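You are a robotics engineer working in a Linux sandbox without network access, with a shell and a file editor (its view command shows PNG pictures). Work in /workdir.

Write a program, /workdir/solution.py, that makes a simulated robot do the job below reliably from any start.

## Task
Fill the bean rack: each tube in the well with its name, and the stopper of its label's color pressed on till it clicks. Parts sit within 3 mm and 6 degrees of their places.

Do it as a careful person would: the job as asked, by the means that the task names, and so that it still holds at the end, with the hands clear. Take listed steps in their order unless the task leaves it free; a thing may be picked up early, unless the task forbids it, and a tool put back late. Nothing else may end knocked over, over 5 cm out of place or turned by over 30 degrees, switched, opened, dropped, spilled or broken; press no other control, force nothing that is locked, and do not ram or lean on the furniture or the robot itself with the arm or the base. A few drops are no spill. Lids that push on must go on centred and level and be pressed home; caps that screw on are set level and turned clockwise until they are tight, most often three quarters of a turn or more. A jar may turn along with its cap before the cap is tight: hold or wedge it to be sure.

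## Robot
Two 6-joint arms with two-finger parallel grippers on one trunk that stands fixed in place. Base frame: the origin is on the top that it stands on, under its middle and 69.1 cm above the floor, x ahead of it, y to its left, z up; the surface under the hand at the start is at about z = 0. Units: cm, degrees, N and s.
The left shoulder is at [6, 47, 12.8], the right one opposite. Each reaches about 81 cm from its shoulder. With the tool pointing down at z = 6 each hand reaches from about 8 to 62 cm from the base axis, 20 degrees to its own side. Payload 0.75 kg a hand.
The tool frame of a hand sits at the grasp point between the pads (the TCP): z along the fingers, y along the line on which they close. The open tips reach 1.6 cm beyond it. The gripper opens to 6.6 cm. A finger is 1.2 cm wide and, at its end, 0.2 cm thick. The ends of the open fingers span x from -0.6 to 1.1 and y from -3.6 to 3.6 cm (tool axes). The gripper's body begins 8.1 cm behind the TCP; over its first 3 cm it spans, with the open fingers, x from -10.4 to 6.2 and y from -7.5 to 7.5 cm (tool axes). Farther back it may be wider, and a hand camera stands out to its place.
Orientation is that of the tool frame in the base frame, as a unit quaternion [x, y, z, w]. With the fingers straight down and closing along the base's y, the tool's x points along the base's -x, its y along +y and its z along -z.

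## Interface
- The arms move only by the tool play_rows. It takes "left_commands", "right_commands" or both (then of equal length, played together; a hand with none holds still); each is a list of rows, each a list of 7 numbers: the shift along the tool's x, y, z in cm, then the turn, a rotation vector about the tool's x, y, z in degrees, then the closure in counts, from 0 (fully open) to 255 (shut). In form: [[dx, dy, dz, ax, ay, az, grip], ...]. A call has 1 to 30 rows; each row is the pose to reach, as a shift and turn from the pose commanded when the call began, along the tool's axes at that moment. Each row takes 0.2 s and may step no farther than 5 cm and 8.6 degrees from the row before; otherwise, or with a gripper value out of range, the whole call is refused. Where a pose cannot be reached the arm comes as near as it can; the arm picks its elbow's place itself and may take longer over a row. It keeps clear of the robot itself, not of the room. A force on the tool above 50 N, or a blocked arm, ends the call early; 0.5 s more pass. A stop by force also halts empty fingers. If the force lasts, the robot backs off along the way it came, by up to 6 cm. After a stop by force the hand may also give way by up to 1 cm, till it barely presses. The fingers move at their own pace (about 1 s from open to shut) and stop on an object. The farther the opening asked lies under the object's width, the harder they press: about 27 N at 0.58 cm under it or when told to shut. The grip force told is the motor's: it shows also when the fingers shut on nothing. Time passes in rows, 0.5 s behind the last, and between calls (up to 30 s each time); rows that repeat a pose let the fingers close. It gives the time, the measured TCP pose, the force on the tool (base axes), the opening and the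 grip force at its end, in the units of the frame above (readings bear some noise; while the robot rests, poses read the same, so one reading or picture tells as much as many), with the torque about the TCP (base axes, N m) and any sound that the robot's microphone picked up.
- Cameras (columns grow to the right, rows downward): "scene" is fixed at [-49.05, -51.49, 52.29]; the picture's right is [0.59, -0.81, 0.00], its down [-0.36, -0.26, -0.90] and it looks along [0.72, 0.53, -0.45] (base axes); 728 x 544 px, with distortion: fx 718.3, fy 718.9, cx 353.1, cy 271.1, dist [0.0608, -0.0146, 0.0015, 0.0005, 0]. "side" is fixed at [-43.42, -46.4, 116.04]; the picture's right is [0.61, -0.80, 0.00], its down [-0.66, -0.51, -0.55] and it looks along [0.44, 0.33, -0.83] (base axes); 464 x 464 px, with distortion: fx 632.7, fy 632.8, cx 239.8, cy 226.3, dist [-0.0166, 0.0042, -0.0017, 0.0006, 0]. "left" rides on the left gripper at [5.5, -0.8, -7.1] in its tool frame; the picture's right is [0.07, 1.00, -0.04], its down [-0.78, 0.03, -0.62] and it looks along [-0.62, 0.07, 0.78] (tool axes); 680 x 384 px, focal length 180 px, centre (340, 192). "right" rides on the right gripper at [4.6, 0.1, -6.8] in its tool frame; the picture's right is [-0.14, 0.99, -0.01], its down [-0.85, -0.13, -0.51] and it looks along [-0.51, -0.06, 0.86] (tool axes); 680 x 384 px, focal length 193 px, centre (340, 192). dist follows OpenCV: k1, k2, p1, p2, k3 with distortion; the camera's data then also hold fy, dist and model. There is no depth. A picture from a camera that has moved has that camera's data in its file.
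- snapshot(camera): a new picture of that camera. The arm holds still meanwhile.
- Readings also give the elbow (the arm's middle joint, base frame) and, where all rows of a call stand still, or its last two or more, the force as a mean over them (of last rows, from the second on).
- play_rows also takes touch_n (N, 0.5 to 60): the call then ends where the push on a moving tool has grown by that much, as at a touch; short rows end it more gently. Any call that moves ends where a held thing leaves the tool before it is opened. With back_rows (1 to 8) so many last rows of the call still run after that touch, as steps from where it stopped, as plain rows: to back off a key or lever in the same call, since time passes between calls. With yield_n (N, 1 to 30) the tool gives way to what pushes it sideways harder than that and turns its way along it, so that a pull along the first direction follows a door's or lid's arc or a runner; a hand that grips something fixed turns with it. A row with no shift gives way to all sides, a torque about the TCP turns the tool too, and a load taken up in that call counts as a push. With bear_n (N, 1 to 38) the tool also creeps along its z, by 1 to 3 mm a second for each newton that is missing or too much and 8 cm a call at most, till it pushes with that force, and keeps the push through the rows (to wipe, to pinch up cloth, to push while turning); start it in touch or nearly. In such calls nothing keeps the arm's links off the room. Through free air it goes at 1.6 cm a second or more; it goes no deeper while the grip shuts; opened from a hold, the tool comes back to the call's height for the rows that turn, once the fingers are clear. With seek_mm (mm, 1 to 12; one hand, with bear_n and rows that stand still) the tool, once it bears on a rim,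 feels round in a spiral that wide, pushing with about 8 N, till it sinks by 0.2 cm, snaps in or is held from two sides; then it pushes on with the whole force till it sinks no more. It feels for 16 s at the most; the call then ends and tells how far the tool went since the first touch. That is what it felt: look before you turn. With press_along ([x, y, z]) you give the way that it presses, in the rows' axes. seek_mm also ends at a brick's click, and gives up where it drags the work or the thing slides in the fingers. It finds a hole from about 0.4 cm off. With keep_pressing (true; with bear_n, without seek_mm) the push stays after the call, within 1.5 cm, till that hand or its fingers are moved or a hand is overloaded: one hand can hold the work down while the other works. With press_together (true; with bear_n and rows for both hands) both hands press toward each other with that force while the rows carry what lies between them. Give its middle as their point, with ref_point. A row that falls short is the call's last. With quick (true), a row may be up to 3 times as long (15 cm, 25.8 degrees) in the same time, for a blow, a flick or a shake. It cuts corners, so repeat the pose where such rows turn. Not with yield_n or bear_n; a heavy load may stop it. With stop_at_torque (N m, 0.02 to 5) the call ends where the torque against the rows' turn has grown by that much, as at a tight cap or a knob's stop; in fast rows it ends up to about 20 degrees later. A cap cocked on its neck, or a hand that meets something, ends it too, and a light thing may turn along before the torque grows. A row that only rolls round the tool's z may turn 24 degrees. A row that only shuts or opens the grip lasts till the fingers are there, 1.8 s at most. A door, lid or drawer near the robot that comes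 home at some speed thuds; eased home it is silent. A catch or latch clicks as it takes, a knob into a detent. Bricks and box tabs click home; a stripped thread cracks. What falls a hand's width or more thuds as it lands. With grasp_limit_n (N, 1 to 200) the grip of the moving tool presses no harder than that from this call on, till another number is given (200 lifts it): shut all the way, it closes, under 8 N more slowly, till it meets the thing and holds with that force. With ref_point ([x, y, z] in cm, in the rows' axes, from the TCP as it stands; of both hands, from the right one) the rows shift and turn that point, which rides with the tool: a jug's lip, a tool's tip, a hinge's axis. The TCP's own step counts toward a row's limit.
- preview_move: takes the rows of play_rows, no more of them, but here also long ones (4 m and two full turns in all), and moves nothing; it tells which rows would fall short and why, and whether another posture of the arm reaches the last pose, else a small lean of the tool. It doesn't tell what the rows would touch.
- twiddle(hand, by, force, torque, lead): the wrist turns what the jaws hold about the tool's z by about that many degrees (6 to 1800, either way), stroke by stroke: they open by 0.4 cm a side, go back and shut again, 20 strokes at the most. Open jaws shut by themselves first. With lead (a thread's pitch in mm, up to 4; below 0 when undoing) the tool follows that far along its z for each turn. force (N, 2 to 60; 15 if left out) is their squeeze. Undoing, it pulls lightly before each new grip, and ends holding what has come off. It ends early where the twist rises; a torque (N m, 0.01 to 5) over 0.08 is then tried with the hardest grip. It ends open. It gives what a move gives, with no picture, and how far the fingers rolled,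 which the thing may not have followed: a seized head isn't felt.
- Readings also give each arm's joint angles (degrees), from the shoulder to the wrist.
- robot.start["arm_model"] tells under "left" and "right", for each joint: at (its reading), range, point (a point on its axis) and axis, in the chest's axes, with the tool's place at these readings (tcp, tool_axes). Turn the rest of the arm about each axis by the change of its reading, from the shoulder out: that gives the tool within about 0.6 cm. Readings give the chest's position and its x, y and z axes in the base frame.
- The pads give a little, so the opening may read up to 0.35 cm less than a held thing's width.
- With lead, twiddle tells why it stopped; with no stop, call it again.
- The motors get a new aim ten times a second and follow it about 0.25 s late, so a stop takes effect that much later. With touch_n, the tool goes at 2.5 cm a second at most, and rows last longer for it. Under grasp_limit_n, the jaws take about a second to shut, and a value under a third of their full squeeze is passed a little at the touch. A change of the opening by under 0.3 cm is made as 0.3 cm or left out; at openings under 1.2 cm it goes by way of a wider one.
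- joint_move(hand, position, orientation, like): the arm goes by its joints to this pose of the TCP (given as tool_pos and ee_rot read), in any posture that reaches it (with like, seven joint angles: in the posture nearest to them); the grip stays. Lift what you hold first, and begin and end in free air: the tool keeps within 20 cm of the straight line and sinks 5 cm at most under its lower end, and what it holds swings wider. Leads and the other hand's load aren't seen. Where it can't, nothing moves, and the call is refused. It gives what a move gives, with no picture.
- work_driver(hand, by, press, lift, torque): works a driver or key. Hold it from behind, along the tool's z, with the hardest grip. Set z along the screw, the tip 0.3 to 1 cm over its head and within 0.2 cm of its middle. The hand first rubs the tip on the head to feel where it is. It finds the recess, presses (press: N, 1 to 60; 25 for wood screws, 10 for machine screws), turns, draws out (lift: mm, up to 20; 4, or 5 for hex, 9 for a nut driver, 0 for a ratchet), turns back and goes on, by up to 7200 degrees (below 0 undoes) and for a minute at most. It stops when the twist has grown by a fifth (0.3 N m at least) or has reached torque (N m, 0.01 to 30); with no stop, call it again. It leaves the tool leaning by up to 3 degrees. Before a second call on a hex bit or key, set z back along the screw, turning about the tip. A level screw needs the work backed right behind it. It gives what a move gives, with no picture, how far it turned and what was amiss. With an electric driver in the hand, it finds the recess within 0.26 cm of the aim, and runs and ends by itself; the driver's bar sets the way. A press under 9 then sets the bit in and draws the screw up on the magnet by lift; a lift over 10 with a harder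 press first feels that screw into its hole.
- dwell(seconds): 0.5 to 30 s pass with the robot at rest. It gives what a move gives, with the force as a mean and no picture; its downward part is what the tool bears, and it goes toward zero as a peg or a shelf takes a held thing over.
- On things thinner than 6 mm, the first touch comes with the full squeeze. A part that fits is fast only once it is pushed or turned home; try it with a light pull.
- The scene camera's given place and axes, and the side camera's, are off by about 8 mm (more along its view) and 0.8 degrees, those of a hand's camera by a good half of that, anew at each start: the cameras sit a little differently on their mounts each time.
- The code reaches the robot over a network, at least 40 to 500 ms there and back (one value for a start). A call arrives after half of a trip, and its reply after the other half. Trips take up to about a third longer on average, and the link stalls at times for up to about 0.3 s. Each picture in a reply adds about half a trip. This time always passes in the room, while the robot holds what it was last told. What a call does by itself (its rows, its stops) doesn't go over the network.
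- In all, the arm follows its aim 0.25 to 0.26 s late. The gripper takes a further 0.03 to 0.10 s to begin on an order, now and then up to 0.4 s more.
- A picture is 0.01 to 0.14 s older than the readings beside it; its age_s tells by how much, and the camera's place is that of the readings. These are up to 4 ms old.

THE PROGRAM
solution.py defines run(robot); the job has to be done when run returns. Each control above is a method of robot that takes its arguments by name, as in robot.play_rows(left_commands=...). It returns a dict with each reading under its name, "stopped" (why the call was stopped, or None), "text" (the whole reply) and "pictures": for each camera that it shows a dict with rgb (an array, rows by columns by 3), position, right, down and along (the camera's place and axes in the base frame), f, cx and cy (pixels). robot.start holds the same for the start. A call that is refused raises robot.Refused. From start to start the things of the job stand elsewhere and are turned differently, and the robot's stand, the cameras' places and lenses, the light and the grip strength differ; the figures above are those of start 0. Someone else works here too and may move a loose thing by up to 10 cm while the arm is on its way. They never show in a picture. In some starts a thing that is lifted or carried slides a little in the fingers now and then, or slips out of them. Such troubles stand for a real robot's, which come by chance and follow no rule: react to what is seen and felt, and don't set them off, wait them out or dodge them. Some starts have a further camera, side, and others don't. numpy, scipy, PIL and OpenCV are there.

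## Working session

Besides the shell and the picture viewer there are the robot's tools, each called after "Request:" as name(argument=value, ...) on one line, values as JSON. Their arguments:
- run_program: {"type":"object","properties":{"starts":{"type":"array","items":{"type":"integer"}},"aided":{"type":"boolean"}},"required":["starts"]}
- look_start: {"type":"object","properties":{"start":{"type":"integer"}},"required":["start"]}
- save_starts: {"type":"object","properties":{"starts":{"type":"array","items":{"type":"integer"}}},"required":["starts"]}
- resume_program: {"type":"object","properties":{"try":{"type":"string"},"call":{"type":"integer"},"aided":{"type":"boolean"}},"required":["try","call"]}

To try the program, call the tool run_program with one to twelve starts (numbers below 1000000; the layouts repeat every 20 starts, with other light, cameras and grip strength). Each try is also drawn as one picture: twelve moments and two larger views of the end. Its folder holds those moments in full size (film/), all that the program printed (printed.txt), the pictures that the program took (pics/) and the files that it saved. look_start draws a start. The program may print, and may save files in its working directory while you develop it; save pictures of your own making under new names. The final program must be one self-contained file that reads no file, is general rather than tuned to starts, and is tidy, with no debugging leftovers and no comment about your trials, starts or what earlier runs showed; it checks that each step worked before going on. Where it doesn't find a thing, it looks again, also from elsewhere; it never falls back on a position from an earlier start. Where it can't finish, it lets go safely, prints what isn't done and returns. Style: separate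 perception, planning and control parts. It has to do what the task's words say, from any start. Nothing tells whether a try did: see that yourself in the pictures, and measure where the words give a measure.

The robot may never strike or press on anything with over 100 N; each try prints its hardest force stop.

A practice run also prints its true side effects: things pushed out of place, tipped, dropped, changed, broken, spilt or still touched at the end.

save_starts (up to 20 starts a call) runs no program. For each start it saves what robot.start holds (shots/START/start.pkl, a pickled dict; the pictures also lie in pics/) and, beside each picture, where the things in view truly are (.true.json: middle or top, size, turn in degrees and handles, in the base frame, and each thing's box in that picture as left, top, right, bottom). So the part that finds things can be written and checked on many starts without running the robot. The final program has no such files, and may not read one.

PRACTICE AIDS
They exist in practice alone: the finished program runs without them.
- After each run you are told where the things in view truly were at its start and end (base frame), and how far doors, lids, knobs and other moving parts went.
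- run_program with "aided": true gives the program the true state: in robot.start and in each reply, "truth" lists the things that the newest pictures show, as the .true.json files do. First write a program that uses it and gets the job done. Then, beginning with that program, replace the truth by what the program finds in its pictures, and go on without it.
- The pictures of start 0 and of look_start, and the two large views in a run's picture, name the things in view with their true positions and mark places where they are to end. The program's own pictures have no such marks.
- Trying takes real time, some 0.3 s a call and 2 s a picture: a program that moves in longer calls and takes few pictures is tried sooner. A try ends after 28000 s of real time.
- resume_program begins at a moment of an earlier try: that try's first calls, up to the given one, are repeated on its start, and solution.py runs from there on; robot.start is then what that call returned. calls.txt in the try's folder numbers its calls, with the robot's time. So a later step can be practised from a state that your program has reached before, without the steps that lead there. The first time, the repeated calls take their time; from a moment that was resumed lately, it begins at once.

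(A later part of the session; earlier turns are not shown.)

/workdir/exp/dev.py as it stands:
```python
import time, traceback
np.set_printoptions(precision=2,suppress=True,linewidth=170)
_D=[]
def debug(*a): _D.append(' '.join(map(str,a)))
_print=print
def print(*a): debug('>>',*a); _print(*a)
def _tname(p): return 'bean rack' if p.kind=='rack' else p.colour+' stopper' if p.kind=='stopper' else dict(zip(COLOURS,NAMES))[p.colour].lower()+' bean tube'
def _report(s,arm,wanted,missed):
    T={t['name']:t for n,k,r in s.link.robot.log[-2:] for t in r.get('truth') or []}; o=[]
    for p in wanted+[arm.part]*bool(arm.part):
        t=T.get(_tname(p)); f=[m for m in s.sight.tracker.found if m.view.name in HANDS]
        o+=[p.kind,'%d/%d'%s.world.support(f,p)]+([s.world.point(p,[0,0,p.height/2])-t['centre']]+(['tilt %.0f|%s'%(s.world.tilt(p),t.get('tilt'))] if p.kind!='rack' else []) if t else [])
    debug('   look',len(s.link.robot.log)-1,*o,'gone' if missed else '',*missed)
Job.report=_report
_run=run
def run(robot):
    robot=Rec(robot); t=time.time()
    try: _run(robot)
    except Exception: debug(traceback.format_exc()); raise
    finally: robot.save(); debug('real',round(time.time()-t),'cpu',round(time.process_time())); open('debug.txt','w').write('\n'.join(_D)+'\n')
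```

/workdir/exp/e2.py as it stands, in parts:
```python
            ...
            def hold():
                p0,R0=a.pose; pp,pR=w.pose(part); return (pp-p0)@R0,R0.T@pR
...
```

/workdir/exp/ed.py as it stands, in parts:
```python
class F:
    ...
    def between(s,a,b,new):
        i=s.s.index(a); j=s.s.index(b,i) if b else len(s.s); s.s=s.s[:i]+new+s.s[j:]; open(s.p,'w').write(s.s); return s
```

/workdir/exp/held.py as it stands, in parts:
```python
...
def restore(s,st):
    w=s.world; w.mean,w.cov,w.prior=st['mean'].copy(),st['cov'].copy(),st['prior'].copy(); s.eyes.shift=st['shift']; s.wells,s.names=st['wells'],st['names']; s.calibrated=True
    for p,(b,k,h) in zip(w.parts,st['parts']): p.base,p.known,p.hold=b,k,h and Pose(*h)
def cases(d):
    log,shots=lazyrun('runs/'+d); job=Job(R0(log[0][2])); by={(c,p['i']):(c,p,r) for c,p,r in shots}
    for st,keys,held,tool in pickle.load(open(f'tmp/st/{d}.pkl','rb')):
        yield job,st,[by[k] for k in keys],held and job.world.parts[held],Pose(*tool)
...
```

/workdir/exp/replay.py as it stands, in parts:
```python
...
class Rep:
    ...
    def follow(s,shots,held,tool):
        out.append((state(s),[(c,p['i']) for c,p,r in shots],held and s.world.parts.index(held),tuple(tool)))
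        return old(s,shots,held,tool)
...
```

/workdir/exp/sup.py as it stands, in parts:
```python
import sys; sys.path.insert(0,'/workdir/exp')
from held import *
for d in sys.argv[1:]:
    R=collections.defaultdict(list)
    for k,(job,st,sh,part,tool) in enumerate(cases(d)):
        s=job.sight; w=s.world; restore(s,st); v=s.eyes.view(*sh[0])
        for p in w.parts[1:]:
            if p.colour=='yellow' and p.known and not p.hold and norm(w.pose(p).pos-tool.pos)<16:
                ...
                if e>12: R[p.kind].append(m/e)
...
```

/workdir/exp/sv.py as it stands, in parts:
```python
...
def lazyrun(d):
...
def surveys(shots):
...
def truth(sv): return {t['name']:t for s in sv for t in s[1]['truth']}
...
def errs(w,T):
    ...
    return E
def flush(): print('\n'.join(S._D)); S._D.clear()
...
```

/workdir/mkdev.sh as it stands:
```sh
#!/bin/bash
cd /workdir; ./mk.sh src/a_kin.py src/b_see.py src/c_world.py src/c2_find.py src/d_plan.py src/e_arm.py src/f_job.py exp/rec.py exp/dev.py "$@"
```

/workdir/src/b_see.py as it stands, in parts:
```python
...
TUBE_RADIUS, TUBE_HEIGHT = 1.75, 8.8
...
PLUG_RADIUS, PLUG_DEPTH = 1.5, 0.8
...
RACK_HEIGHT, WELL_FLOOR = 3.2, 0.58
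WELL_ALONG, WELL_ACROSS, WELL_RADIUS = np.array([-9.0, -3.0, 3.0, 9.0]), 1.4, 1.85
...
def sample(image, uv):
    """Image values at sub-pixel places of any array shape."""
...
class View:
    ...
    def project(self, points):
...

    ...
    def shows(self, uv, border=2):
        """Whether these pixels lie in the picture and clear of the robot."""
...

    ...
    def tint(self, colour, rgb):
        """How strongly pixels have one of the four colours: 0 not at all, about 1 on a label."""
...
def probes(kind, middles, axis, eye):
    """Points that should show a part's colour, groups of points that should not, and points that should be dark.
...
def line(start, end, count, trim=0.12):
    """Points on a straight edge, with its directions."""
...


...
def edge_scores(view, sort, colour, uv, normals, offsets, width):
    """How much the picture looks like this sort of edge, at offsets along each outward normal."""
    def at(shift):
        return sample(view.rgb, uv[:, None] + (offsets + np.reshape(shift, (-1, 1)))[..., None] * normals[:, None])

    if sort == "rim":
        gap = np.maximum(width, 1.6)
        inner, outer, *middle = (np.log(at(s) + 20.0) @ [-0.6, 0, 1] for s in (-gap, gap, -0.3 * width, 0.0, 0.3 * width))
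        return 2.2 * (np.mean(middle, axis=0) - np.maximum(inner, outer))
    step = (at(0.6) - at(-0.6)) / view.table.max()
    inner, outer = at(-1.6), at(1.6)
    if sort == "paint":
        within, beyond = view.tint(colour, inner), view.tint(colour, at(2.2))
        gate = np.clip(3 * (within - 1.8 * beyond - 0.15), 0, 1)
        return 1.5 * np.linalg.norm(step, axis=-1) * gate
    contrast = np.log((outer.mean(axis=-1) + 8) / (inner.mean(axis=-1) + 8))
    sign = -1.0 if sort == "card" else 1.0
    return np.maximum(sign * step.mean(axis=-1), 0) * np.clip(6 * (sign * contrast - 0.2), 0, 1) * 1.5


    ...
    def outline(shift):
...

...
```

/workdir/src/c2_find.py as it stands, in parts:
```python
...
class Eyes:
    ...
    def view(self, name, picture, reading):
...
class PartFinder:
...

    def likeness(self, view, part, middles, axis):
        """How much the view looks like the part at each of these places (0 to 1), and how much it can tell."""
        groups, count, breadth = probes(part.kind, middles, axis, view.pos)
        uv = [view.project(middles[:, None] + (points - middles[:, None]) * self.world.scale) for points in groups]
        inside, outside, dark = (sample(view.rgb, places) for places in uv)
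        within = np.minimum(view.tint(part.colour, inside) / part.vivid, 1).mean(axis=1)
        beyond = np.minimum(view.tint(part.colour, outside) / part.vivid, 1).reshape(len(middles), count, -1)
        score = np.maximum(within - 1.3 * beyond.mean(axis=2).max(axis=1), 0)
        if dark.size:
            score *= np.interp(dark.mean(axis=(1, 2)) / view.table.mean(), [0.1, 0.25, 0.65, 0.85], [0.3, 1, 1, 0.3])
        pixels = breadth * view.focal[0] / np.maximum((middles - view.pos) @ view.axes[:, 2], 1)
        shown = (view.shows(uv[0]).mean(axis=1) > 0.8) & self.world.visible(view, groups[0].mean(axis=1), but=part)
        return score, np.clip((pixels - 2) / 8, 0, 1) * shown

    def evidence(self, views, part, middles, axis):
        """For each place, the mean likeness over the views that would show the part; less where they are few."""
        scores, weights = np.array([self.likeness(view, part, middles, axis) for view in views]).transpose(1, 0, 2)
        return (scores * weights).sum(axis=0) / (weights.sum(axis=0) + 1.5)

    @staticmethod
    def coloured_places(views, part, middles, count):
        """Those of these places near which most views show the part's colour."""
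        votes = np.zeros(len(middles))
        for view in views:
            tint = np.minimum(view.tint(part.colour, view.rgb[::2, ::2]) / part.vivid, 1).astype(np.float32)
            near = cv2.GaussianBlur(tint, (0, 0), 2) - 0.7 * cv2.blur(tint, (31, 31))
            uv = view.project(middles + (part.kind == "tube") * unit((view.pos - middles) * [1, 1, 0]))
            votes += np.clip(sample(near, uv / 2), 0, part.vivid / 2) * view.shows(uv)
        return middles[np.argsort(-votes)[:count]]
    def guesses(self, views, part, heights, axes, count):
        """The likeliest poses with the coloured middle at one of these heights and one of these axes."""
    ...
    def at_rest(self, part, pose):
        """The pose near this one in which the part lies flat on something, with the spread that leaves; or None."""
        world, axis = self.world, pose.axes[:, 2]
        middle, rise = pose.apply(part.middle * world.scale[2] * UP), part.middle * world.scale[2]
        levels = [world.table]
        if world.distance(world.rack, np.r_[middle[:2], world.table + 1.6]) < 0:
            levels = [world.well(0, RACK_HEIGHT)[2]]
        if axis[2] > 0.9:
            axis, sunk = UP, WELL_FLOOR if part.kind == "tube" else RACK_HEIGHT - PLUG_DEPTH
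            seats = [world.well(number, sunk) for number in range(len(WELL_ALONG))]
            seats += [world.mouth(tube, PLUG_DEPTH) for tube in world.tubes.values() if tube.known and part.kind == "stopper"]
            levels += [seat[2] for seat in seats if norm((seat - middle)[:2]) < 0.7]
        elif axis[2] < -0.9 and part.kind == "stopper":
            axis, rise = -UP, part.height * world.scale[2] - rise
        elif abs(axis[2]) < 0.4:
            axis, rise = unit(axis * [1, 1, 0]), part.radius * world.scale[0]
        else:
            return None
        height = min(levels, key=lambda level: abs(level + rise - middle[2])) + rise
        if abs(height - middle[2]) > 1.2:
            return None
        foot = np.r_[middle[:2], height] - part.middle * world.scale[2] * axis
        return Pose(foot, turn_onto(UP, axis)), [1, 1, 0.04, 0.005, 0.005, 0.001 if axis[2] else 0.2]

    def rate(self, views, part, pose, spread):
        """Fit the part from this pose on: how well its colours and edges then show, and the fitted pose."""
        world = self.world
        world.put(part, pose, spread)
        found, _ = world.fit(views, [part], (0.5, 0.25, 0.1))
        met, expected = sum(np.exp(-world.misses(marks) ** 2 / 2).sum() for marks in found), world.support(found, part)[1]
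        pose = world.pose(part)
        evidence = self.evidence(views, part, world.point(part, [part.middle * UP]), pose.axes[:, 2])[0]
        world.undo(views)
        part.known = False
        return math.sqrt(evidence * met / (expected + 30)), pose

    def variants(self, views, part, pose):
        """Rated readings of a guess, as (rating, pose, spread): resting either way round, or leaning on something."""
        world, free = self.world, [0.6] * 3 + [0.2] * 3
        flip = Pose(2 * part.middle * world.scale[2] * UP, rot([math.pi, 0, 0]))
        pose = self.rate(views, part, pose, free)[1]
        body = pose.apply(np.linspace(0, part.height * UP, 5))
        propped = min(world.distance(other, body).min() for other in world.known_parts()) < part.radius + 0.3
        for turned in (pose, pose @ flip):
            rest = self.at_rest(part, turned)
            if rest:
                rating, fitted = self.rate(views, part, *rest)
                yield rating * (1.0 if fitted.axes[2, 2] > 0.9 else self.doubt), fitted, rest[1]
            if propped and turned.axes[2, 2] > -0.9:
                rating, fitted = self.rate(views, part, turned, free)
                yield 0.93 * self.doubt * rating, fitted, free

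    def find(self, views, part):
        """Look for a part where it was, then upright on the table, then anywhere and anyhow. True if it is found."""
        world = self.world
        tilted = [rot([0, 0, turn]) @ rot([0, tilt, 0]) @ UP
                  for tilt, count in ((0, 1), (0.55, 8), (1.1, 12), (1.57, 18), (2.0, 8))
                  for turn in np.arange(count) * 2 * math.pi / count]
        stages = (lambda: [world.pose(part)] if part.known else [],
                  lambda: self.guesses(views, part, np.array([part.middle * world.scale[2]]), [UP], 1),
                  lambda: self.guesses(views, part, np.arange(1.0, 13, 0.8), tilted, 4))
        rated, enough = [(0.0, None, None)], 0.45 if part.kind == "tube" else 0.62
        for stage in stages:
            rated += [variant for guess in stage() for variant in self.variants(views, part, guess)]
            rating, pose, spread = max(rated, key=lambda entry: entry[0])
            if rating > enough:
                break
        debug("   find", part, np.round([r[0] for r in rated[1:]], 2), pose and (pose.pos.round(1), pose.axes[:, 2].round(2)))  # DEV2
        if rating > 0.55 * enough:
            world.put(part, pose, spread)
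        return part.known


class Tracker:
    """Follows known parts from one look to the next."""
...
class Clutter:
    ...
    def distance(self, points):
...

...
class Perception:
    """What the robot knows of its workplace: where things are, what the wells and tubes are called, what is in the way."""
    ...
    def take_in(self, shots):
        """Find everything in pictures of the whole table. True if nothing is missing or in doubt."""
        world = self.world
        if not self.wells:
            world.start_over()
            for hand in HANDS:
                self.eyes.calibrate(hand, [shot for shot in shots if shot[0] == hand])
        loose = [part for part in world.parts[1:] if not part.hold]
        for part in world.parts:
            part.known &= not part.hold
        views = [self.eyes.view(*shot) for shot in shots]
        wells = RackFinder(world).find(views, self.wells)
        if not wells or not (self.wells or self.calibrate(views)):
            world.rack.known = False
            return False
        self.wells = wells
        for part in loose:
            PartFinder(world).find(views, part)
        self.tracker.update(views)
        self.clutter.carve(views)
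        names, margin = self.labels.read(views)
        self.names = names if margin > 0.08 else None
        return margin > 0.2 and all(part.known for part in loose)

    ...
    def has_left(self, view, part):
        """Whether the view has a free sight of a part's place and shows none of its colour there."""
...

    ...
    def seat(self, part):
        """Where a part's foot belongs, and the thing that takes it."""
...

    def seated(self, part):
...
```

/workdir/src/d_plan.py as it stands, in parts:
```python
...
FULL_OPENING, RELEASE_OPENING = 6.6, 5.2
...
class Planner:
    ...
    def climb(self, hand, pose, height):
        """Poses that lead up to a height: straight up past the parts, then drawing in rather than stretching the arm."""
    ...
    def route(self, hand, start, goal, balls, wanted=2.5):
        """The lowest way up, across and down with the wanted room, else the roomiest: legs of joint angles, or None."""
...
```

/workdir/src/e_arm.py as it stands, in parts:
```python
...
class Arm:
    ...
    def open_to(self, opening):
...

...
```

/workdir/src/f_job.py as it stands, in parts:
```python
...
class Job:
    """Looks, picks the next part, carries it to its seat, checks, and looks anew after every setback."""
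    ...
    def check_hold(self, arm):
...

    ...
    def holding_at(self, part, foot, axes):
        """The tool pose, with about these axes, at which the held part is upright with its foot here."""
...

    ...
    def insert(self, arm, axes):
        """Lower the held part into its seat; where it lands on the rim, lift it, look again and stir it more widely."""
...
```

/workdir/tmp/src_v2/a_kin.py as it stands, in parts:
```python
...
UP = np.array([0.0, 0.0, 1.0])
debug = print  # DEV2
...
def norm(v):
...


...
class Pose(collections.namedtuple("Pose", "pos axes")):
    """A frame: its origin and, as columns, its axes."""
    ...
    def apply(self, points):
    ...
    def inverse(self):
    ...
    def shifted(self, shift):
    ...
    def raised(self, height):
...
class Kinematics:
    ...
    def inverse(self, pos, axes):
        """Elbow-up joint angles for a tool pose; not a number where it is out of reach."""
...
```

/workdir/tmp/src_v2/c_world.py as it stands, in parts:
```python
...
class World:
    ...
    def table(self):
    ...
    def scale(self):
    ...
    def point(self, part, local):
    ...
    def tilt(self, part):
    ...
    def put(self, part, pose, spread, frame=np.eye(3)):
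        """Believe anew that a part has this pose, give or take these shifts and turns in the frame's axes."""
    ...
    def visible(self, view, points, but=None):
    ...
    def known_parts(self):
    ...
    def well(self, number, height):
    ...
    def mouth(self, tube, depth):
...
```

View /workdir/tmp/g.png

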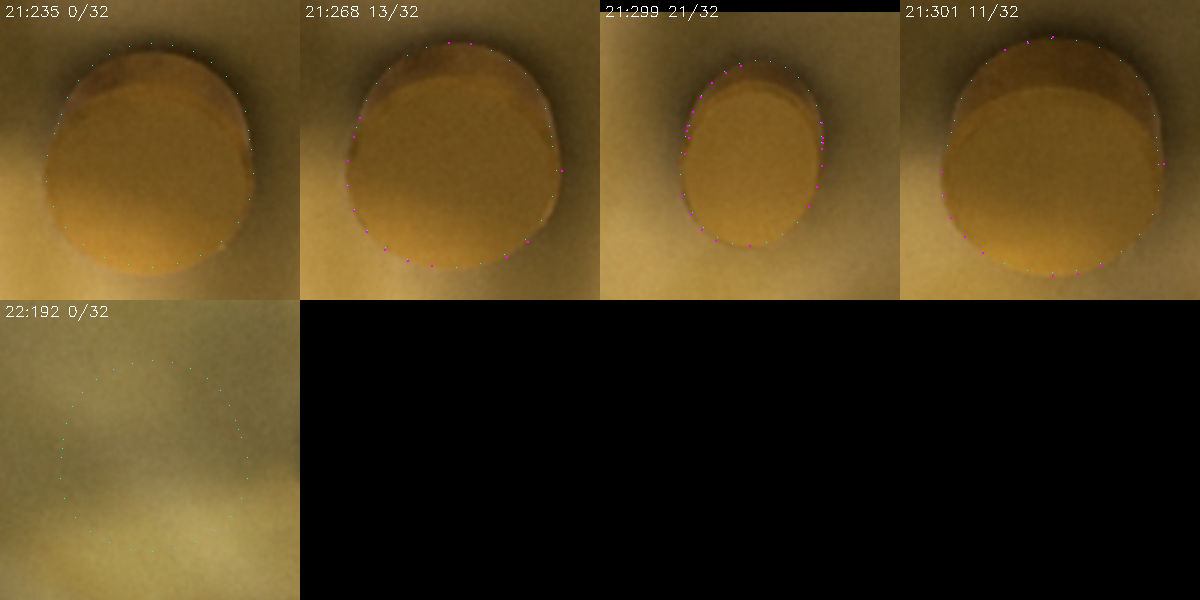

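```bash
cd /workdir && export OPENBLAS_NUM_THREADS=1; python - <<'E'
import sys; sys.path.insert(0,'exp'); from ed import F
f=F('b_see')
f.sub('''        return 1.5 * np.linalg.norm(step, axis=-1) * gate
''','''        hue_step = np.clip(view.tint(colour, at(-1.0)) - view.tint(colour, at(1.0)), 0, 0.7)
        return (1.5 * np.linalg.norm(step, axis=-1) + 0.15 * hue_step) * gate
''')
f=F('c2_find')
f.between('    def likeness(','    @staticmethod\n    def coloured_places','''    def likeness(self, view, part, middles, axis):
        """How much the view looks like the part at each of these places (0 to 1), and how much it can tell."""
        world = self.world
        groups, count, breadth = probes(part.kind, middles, axis, view.pos)
        groups = [middles[:, None] + (points - middles[:, None]) * world.scale for points in groups]
        uv = [view.project(points) for points in groups]
        inside, outside, dark = (sample(view.rgb, places) for places in uv)
        within, beyond = (np.minimum(view.tint(part.colour, rgb) / part.vivid, 1) for rgb in (inside, outside))
        shown = view.shows(uv[0]) & world.visible(view, groups[0].mean(axis=1), but=part)[:, None]
        if len(middles) == 1:
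            shown, beyond = world.visible(view, groups[0], but=part), beyond * world.visible(view, groups[1], but=part)
        within = (within * shown).sum(axis=1) / np.maximum(shown.sum(axis=1), 1)
        score = np.maximum(within - 1.3 * beyond.reshape(len(middles), count, -1).mean(axis=2).max(axis=1), 0)
        if dark.size:
            score *= np.interp(dark.mean(axis=(1, 2)) / view.table.mean(), [0.1, 0.25, 0.65, 0.85], [0.3, 1, 1, 0.3])
        pixels = breadth * view.focal[0] / np.maximum((middles - view.pos) @ view.axes[:, 2], 1)
        return score, np.clip((pixels - 2) / 8, 0, 1) * np.interp(shown.mean(axis=1), [0.4, 0.9], [0, 1])

    def evidence(self, views, part, middles, axis, trust=0.0):
        """For each place, the mean likeness over the views that would show the part; nearer to trust where they are few."""
        scores, weights = np.array([self.likeness(view, part, middles, axis) for view in views]).transpose(1, 0, 2)
        return ((scores * weights).sum(axis=0) + 1.5 * trust) / (weights.sum(axis=0) + 1.5)

''')
f.sub('''    def rate(self, views, part, pose, spread):''','''    def rate(self, views, part, pose, spread, trust=0.0):''')
f.sub("pose.axes[:, 2])[0]\n        world.undo","pose.axes[:, 2], trust)[0]\n        world.undo")
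f.sub("return math.sqrt(evidence * met / (expected + 30)), pose","return math.sqrt(evidence * (met + 30 * trust) / (expected + 30)) * self.has_room(part, pose), pose")
f.sub('''    def rate(self''','''    def has_room(self, part, pose):
        """Whether a part with this pose keeps out of the table and the other tubes and stoppers."""
        world = self.world
        core = pose.apply(np.linspace(1.2 * UP, (part.height - 1.2) * UP, 5) * world.scale)
        others = [other for other in world.known_parts() if other.colour]
        return core[:, 2].min() > world.table + 0.5 and all(world.distance(other, core).min() > -0.2 for other in others)

    def rate(self''')
f.sub('''        propped = min(world.distance(other, body).min() for other in world.known_parts()) < part.radius + 0.3
''','''        propped = min(world.distance(other, body).min() for other in world.known_parts()) < part.radius + 0.3
        propped &= part.kind == "stopper" or body[:, 2].min() < world.table + RACK_HEIGHT + part.radius + 0.5
''')
f.between('''        stages = (lambda: [world.pose(part)]''','''        debug("   find"''','''        rated, enough = [(0.0, None, None)], 0.45 if part.kind == "tube" else 0.62
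        former = part.known and self.at_rest(part, world.pose(part))
        if former:
            rating, pose = self.rate(views, part, *former, trust=0.5)
            rated.append((1.15 * rating, pose, former[1]))
        for search in ((np.array([part.middle * world.scale[2]]), [UP], 1), (np.arange(1.0, 13, 0.8), tilted, 4)):
            if all(rating < enough for rating, _, _ in rated):
                rated += [variant for guess in self.guesses(views, part, *search) for variant in self.variants(views, part, guess)]
        rating, pose, spread = max(rated, key=lambda entry: entry[0])
''')
f.sub('''            seats += [world.mouth(tube, PLUG_DEPTH) for tube in world.tubes.values() if tube.known and part.kind == "stopper"]
''','''            if part.kind == "stopper":
                seats += [world.well(number, WELL_FLOOR + TUBE_HEIGHT - PLUG_DEPTH) for number in range(len(WELL_ALONG))]
                seats += [world.mouth(tube, PLUG_DEPTH) for tube in world.tubes.values() if tube.known]
''')
f.sub('''        views = [self.eyes.view(*shot) for shot in shots]
        wells =''','''        views = [self.eyes.view(*shot) for shot in shots]
        racked = {part: world.pose(world.rack).inverse() @ world.pose(part) for part in loose if self.seated(part)}
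        wells =''')
f.sub('''        self.wells = wells
''','''        self.wells = wells
        for part, pose in racked.items():
            world.put(part, world.pose(world.rack) @ pose, Tracker.FIRM)
''')
E
./mkdev.sh;  python exp/sup.py 011_start{21,33,22,16}
cat > exp/resv.py <<'E'
import sys; sys.path.insert(0,'/workdir/exp')
from held import *
verbose=sys.argv[1]=='v'
for d in sys.argv[2:]:
    C=list(cases(d)); job=C[0][0]; s=job.sight; w=s.world; log,shots=lazyrun('runs/'+d)
    for k,sv in enumerate(surveys(shots)):
        i0=min(x[1]['i'] for x in sv); before=[c for c in C if c[2][0][1]['i']<i0]
        if len(sv)<6 or (k and not before): continue
        if before:
            _,st,sh,part,tool=before[-1]; restore(s,st); s.follow(sh,part,tool)
            if part and sv[0][2][sh[0][0]+'_opening']>5: part.hold=None; part.known=False
        S._D.clear(); t=time.time(); ok=s.take_in(sv); T=truth(sv); E=errs(w,T); bad=[f'{n} {e-E["rack"]}' for n,e in E.items() if norm(e-E['rack'])>.6] if 'rack' in E else ['NO RACK']
        R=[max(map(float,l.split('[')[1].split(']')[0].split()),default=0) for l in S._D if 'find' in l][-8:]
        print(d[3:],k,'%.0fs'%(time.time()-t),np.array(R),'MISSING' if not all(p.known or p.hold for p in w.parts) else '',*bad,flush=True)
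        if verbose: flush()
E
timeout 500 python exp/replay.py 011_start12 | tail -1 &  timeout 500 python exp/resv.py q 011_start{21,22,2,8}; wait
```

```text
2186 solution.py
_start21 stopper n13 mean 0.88 low [0.53 0.59 0.69] tube n8 mean 0.58 low [0.   0.48 0.54]
_start33 stopper n8 mean 0.96 low [0.88 0.92 0.94] tube n6 mean 0.81 low [0.68 0.77 0.79]
_start22 stopper n10 mean 0.76 low [0.   0.   0.88] tube n10 mean 0.65 low [0.46 0.5  0.54]
_start16 stopper n11 mean 0.98 low [0.92 0.94 0.96] tube n5 mean 0.74 low [0.6  0.61 0.64]
_start21 0 14s [0.54 0.76 0.71 0.78 0.97 0.86 0.98 1.01] 
_start21 2 3s [0.66 0.76 0.62 0.61 1.   0.84 0.96 1.02] 
_start21 3 3s [0.68 0.76 0.64 0.62 0.99 0.85 0.96 1.02] 
_start21 4 3s [0.66 0.76 0.62 0.62 0.99 0.85 0.96 1.02] 
_start21 5 3s [0.66 0.78 0.64 0.57 0.99 0.85 0.96 1.01] 
_start21 6 3s [0.67 0.71 0.64 0.57 0.99 0.95 0.96 1.02] 
_start21 7 3s [0.61 0.71 0.67 0.56 0.99 0.97 0.94 1.01] 
_start22 0 16s [0.67 0.6  0.59 0.66 0.82 0.76 0.79 0.98] 
_start22 1 4s [0.64 0.8  0.62 0.69 0.86 0.68 0.8  0.98] 
_start22 2 4s [0.65 0.8  0.61 0.62 0.88 0.72 0.81 0.97] 
_start22 3 3s [0.64 0.8  0.61 0.64 0.86 0.92 0.85 0.98] 
_start22 4 3s [0.67 0.78 0.61 0.6  0.87 0.92 0.84 0.98] 
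_start2 0 11s [0.68 0.8  0.76 0.81 1.   0.91 0.99 1.04] 
_start2 1 3s [0.68 0.83 0.64 0.63 0.99 0.97 0.97 1.01] 
_start8 0 11s [0.74 0.86 0.7  0.73 0.96 0.93 1.04 0.99] 
_start8 1 3s [0.69 0.83 0.8  0.51 0.98 0.96 1.01 0.97] 
011_start12 68 591 592
```

```bash
cd /workdir && export OPENBLAS_NUM_THREADS=1; python - <<'E'
import sys; sys.path.insert(0,'exp'); from ed import F
f=F('c2_find')
f.sub('''        return seen, [part for part in missed if part.colour and part is not held and self.has_left(views[0], part)]
''','''        gone = [part for part in missed if part.colour and part is not held and self.has_left(views[0], part)]
        for part in gone:
            part.known = self.seated(part)
        return seen, gone
''')
E
./mkdev.sh; (timeout 570 python exp/resv.py q 011_start{12,10,16,17,18,19,29,33} > tmp/r1.txt 2>&1 & timeout 570 python exp/resv.py q 010_start{1,5,7,9,11,13,14,15,8} > tmp/r2.txt 2>&1; wait); cat tmp/r1.txt tmp/r2.txt | awk '{m=9; gsub(/[][]/," "); for(i=4;i<=11;i++) if($i<m) m=$i; if(m<0.5||NF>11) print}' | cut -c1-200; cat tmp/r1.txt tmp/r2.txt | wc -l
```

```text
2189 solution.py
_start12 3 8s  0.22 0.65 0.73 0.46 0.78 0.98 0.97 0.99  MISSING
_start12 4 8s  0.23 0.66 0.75 0.59 0.78 1.   0.95 1.    MISSING
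_start12 5 12s  0.23 0.66 0.73 0.43 0.77 0.99 0.97 0.98  MISSING
_start12 6 9s  0.22 0.69 0.76 0.58 0.78 1.01 0.95 1.    MISSING
_start12 7 8s  0.22 0.67 0.73 0.46 0.78 1.   0.97 0.98  MISSING
_start12 8 9s  0.24 0.68 0.74 0.58 0.79 1.   0.95 1.    MISSING
_start12 9 9s  0.25 0.77 0.72 0.54 0.8  1.   0.97 0.98  
_start12 10 8s  0.22 0.69 0.74 0.6  0.79 1.   0.95 1.    MISSING
_start1 1 2s  0.86 0.7  0.77 0.99 0.91 0.99 1.    
_start1 2 2s  0.72 0.77 0.81 0.94 0.9  0.99 1.02  
_start5 1 2s  0.91 0.89 0.8  0.98 0.96 0.98 1.02  
_start7 1 2s  0.87 0.74 0.8  0.96 0.9  0.94 0.99  
_start7 2 2s  0.87 0.75 0.79 0.96 0.91 0.94 1.    
_start15 1 2s  0.81 0.65 0.73 0.96 0.79 0.78 0.97  
_start8 1 2s  0.77 0.81 0.61 0.98 0.9  1.01 0.97  
_start8 2 2s  0.79 0.79 0.61 0.99 0.92 1.01 0.97  
_start8 3 3s  0.79 0.86 0.79 0.08 0.98 0.91 0.98  MISSING
_start8 4 3s  0.73 0.86 0.76 0.11 0.99 0.94 0.94  MISSING
Traceback (most recent call last):
  File "/workdir/exp/resv.py", line 12, in <module>
    S._D.clear(); t=time.time(); ok=s.take_in(sv); T=truth(sv); E=errs(w,T); bad= f'{n} {e-E "rack" }' for n,e in E.items() if norm(e-E 'rack' )>.6  if 'rack' in E else  'NO RACK' 
                                    ~~~~~~~~~^^^^
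  File "/workdir/solution.py", line 1316, in take_in
    self.eyes.calibrate(hand,  shot for shot in shots if shot 0  == hand )
    ~~~~~~~~~~~~~~~~~~~^^^^^^^^^^^^^^^^^^^^^^^^^^^^^^^^^^^^^^^^^^^^^^^^^^^
  File "/workdir/solution.py", line 855, in calibrate
    views 0 .pos, views 0 .axes = read_pose(shots 0  2 , hand).inverse() @ Pose(views 0 .pos, views 0 .axes)
                                            ~~~~~^^^
IndexError: list index out of range
66
```

```bash
cd /workdir && export OPENBLAS_NUM_THREADS=1; python - <<'E'
import sys; sys.path.insert(0,'exp'); from ed import F
f=F('c2_find')
f.between('''        for search in ((np.array([part.middle''','''        rating, pose, spread = max(rated''','''        sunk = WELL_FLOOR if part.kind == "tube" else WELL_FLOOR + TUBE_HEIGHT - PLUG_DEPTH
        for search in (lambda: self.guesses(views, part, np.array([part.middle * world.scale[2]]), [UP], 1),
                       lambda: [Pose(world.well(number, sunk), np.eye(3)) for number in range(len(WELL_ALONG))],
                       lambda: self.guesses(views, part, np.arange(1.0, 13, 0.8), tilted, 4)):
            if all(rating < enough for rating, _, _ in rated):
                rated += [variant for guess in search() for variant in self.variants(views, part, guess)]
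''')
f.sub("then upright on the table, then anywhere and anyhow. True","upright on the table, in the rack, then anywhere and anyhow. True")
f=F('f_job')
f.sub('''                for lookout in () if arm.part else lookouts:''','''                for lookout in () if arm.part else lookouts + (self.PARK,):''')
f.sub("MOST_SETBACKS = 5  # DEV2","MOST_SETBACKS = 8  # DEV2")
E
cat > exp/drop.py <<'E'
_insert=Job.insert
def _drop_insert(s,arm,axes):
    n=s.__dict__.setdefault('_n',collections.Counter()); p=arm.part; n[p.kind]+=1
    rng=s.__dict__.setdefault('_rng',np.random.default_rng(int(abs(s.link.robot.start['left_tool_pos'][0])*1000+s.link.robot.start['pictures']['scene']['f']*10)))
    when=s.__dict__.setdefault('_when',{'tube':rng.integers(1,5),'stopper':rng.integers(1,5)})
    if n[p.kind]==when[p.kind]:
        depth=RACK_HEIGHT-WELL_FLOOR if p.kind=='tube' else PLUG_DEPTH
        over=s.holding_at(p,s.sight.seat(p)[0],axes).raised(depth+2)
        legs=s.planner.route(arm.hand,arm.pose,s.planner.climb(arm.hand,over,over.pos[2]+3)[-1],s.planner.outline(arm.opening,p))
        k=int(rng.uniform(0.15,0.85)*sum(map(len,legs)))+1; cut=[]
        for l in legs:
            if k>0: cut.append(l[:k])
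            k-=len(l)
        arm.follow(cut,stride=2.5); debug('DROP',p,arm.pose.apply(p.hold.pos))
        side=rng.normal(size=3)*[1.5,1.5,0]; arm.opening_asked=FULL_OPENING
        leg=s.planner.line(arm.hand,arm.pose,arm.pose.shifted(side+UP)); arm.follow([leg],stride=2.5)
        arm.open_to(0.0); s.check_hold(arm)
    return _insert(s,arm,axes)
Job.insert=_drop_insert
E
cat >> exp/dev.py <<'E'
_take=Perception.take_in
def _take_in(s,shots):
    n=len(_D); ok=_take(s,shots); w=s.world; T=_ROB[0] and {t['name']:t for _,k,r in _ROB[0].log[-34:] for t in r.get('truth') or []}
    if T and w.rack.known and 'bean rack' in T:
        off=w.point(w.rack,[0,0,RACK_HEIGHT/2])-T['bean rack']['centre']; odd=[]
        for p in w.parts[1:]:
            t=T.get(_tname(p))
            if p.hold: continue
            e=t and p.known and (w.point(p,[0,0,p.height/2])-t['centre']-off).round(2).tolist()
            if not e or norm(e)>.5 or t['tilt']>5 or w.tilt(p)>5: odd.append(str(p)); debug('   odd',p,'err',e,'tilt',round(w.tilt(p)),t and (t['centre'],t['tilt']))
        _D[n:]=[l for l in _D[n:] if 'find' not in l or any(o in l for o in odd)]
    return ok
Perception.take_in=_take_in
_ROB=[None]
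E
sed -i 's/robot=Rec(robot); t=time.time()/_ROB[0]=robot=Rec(robot); t=time.time()/' exp/dev.py; sed -i 's/^\( *\)debug("   slide?", round/\1if better > share + gain: debug("   slide?", round/' src/c2_find.py; ./mkdev.sh exp/drop.py
```

```text
2227 solution.py
```

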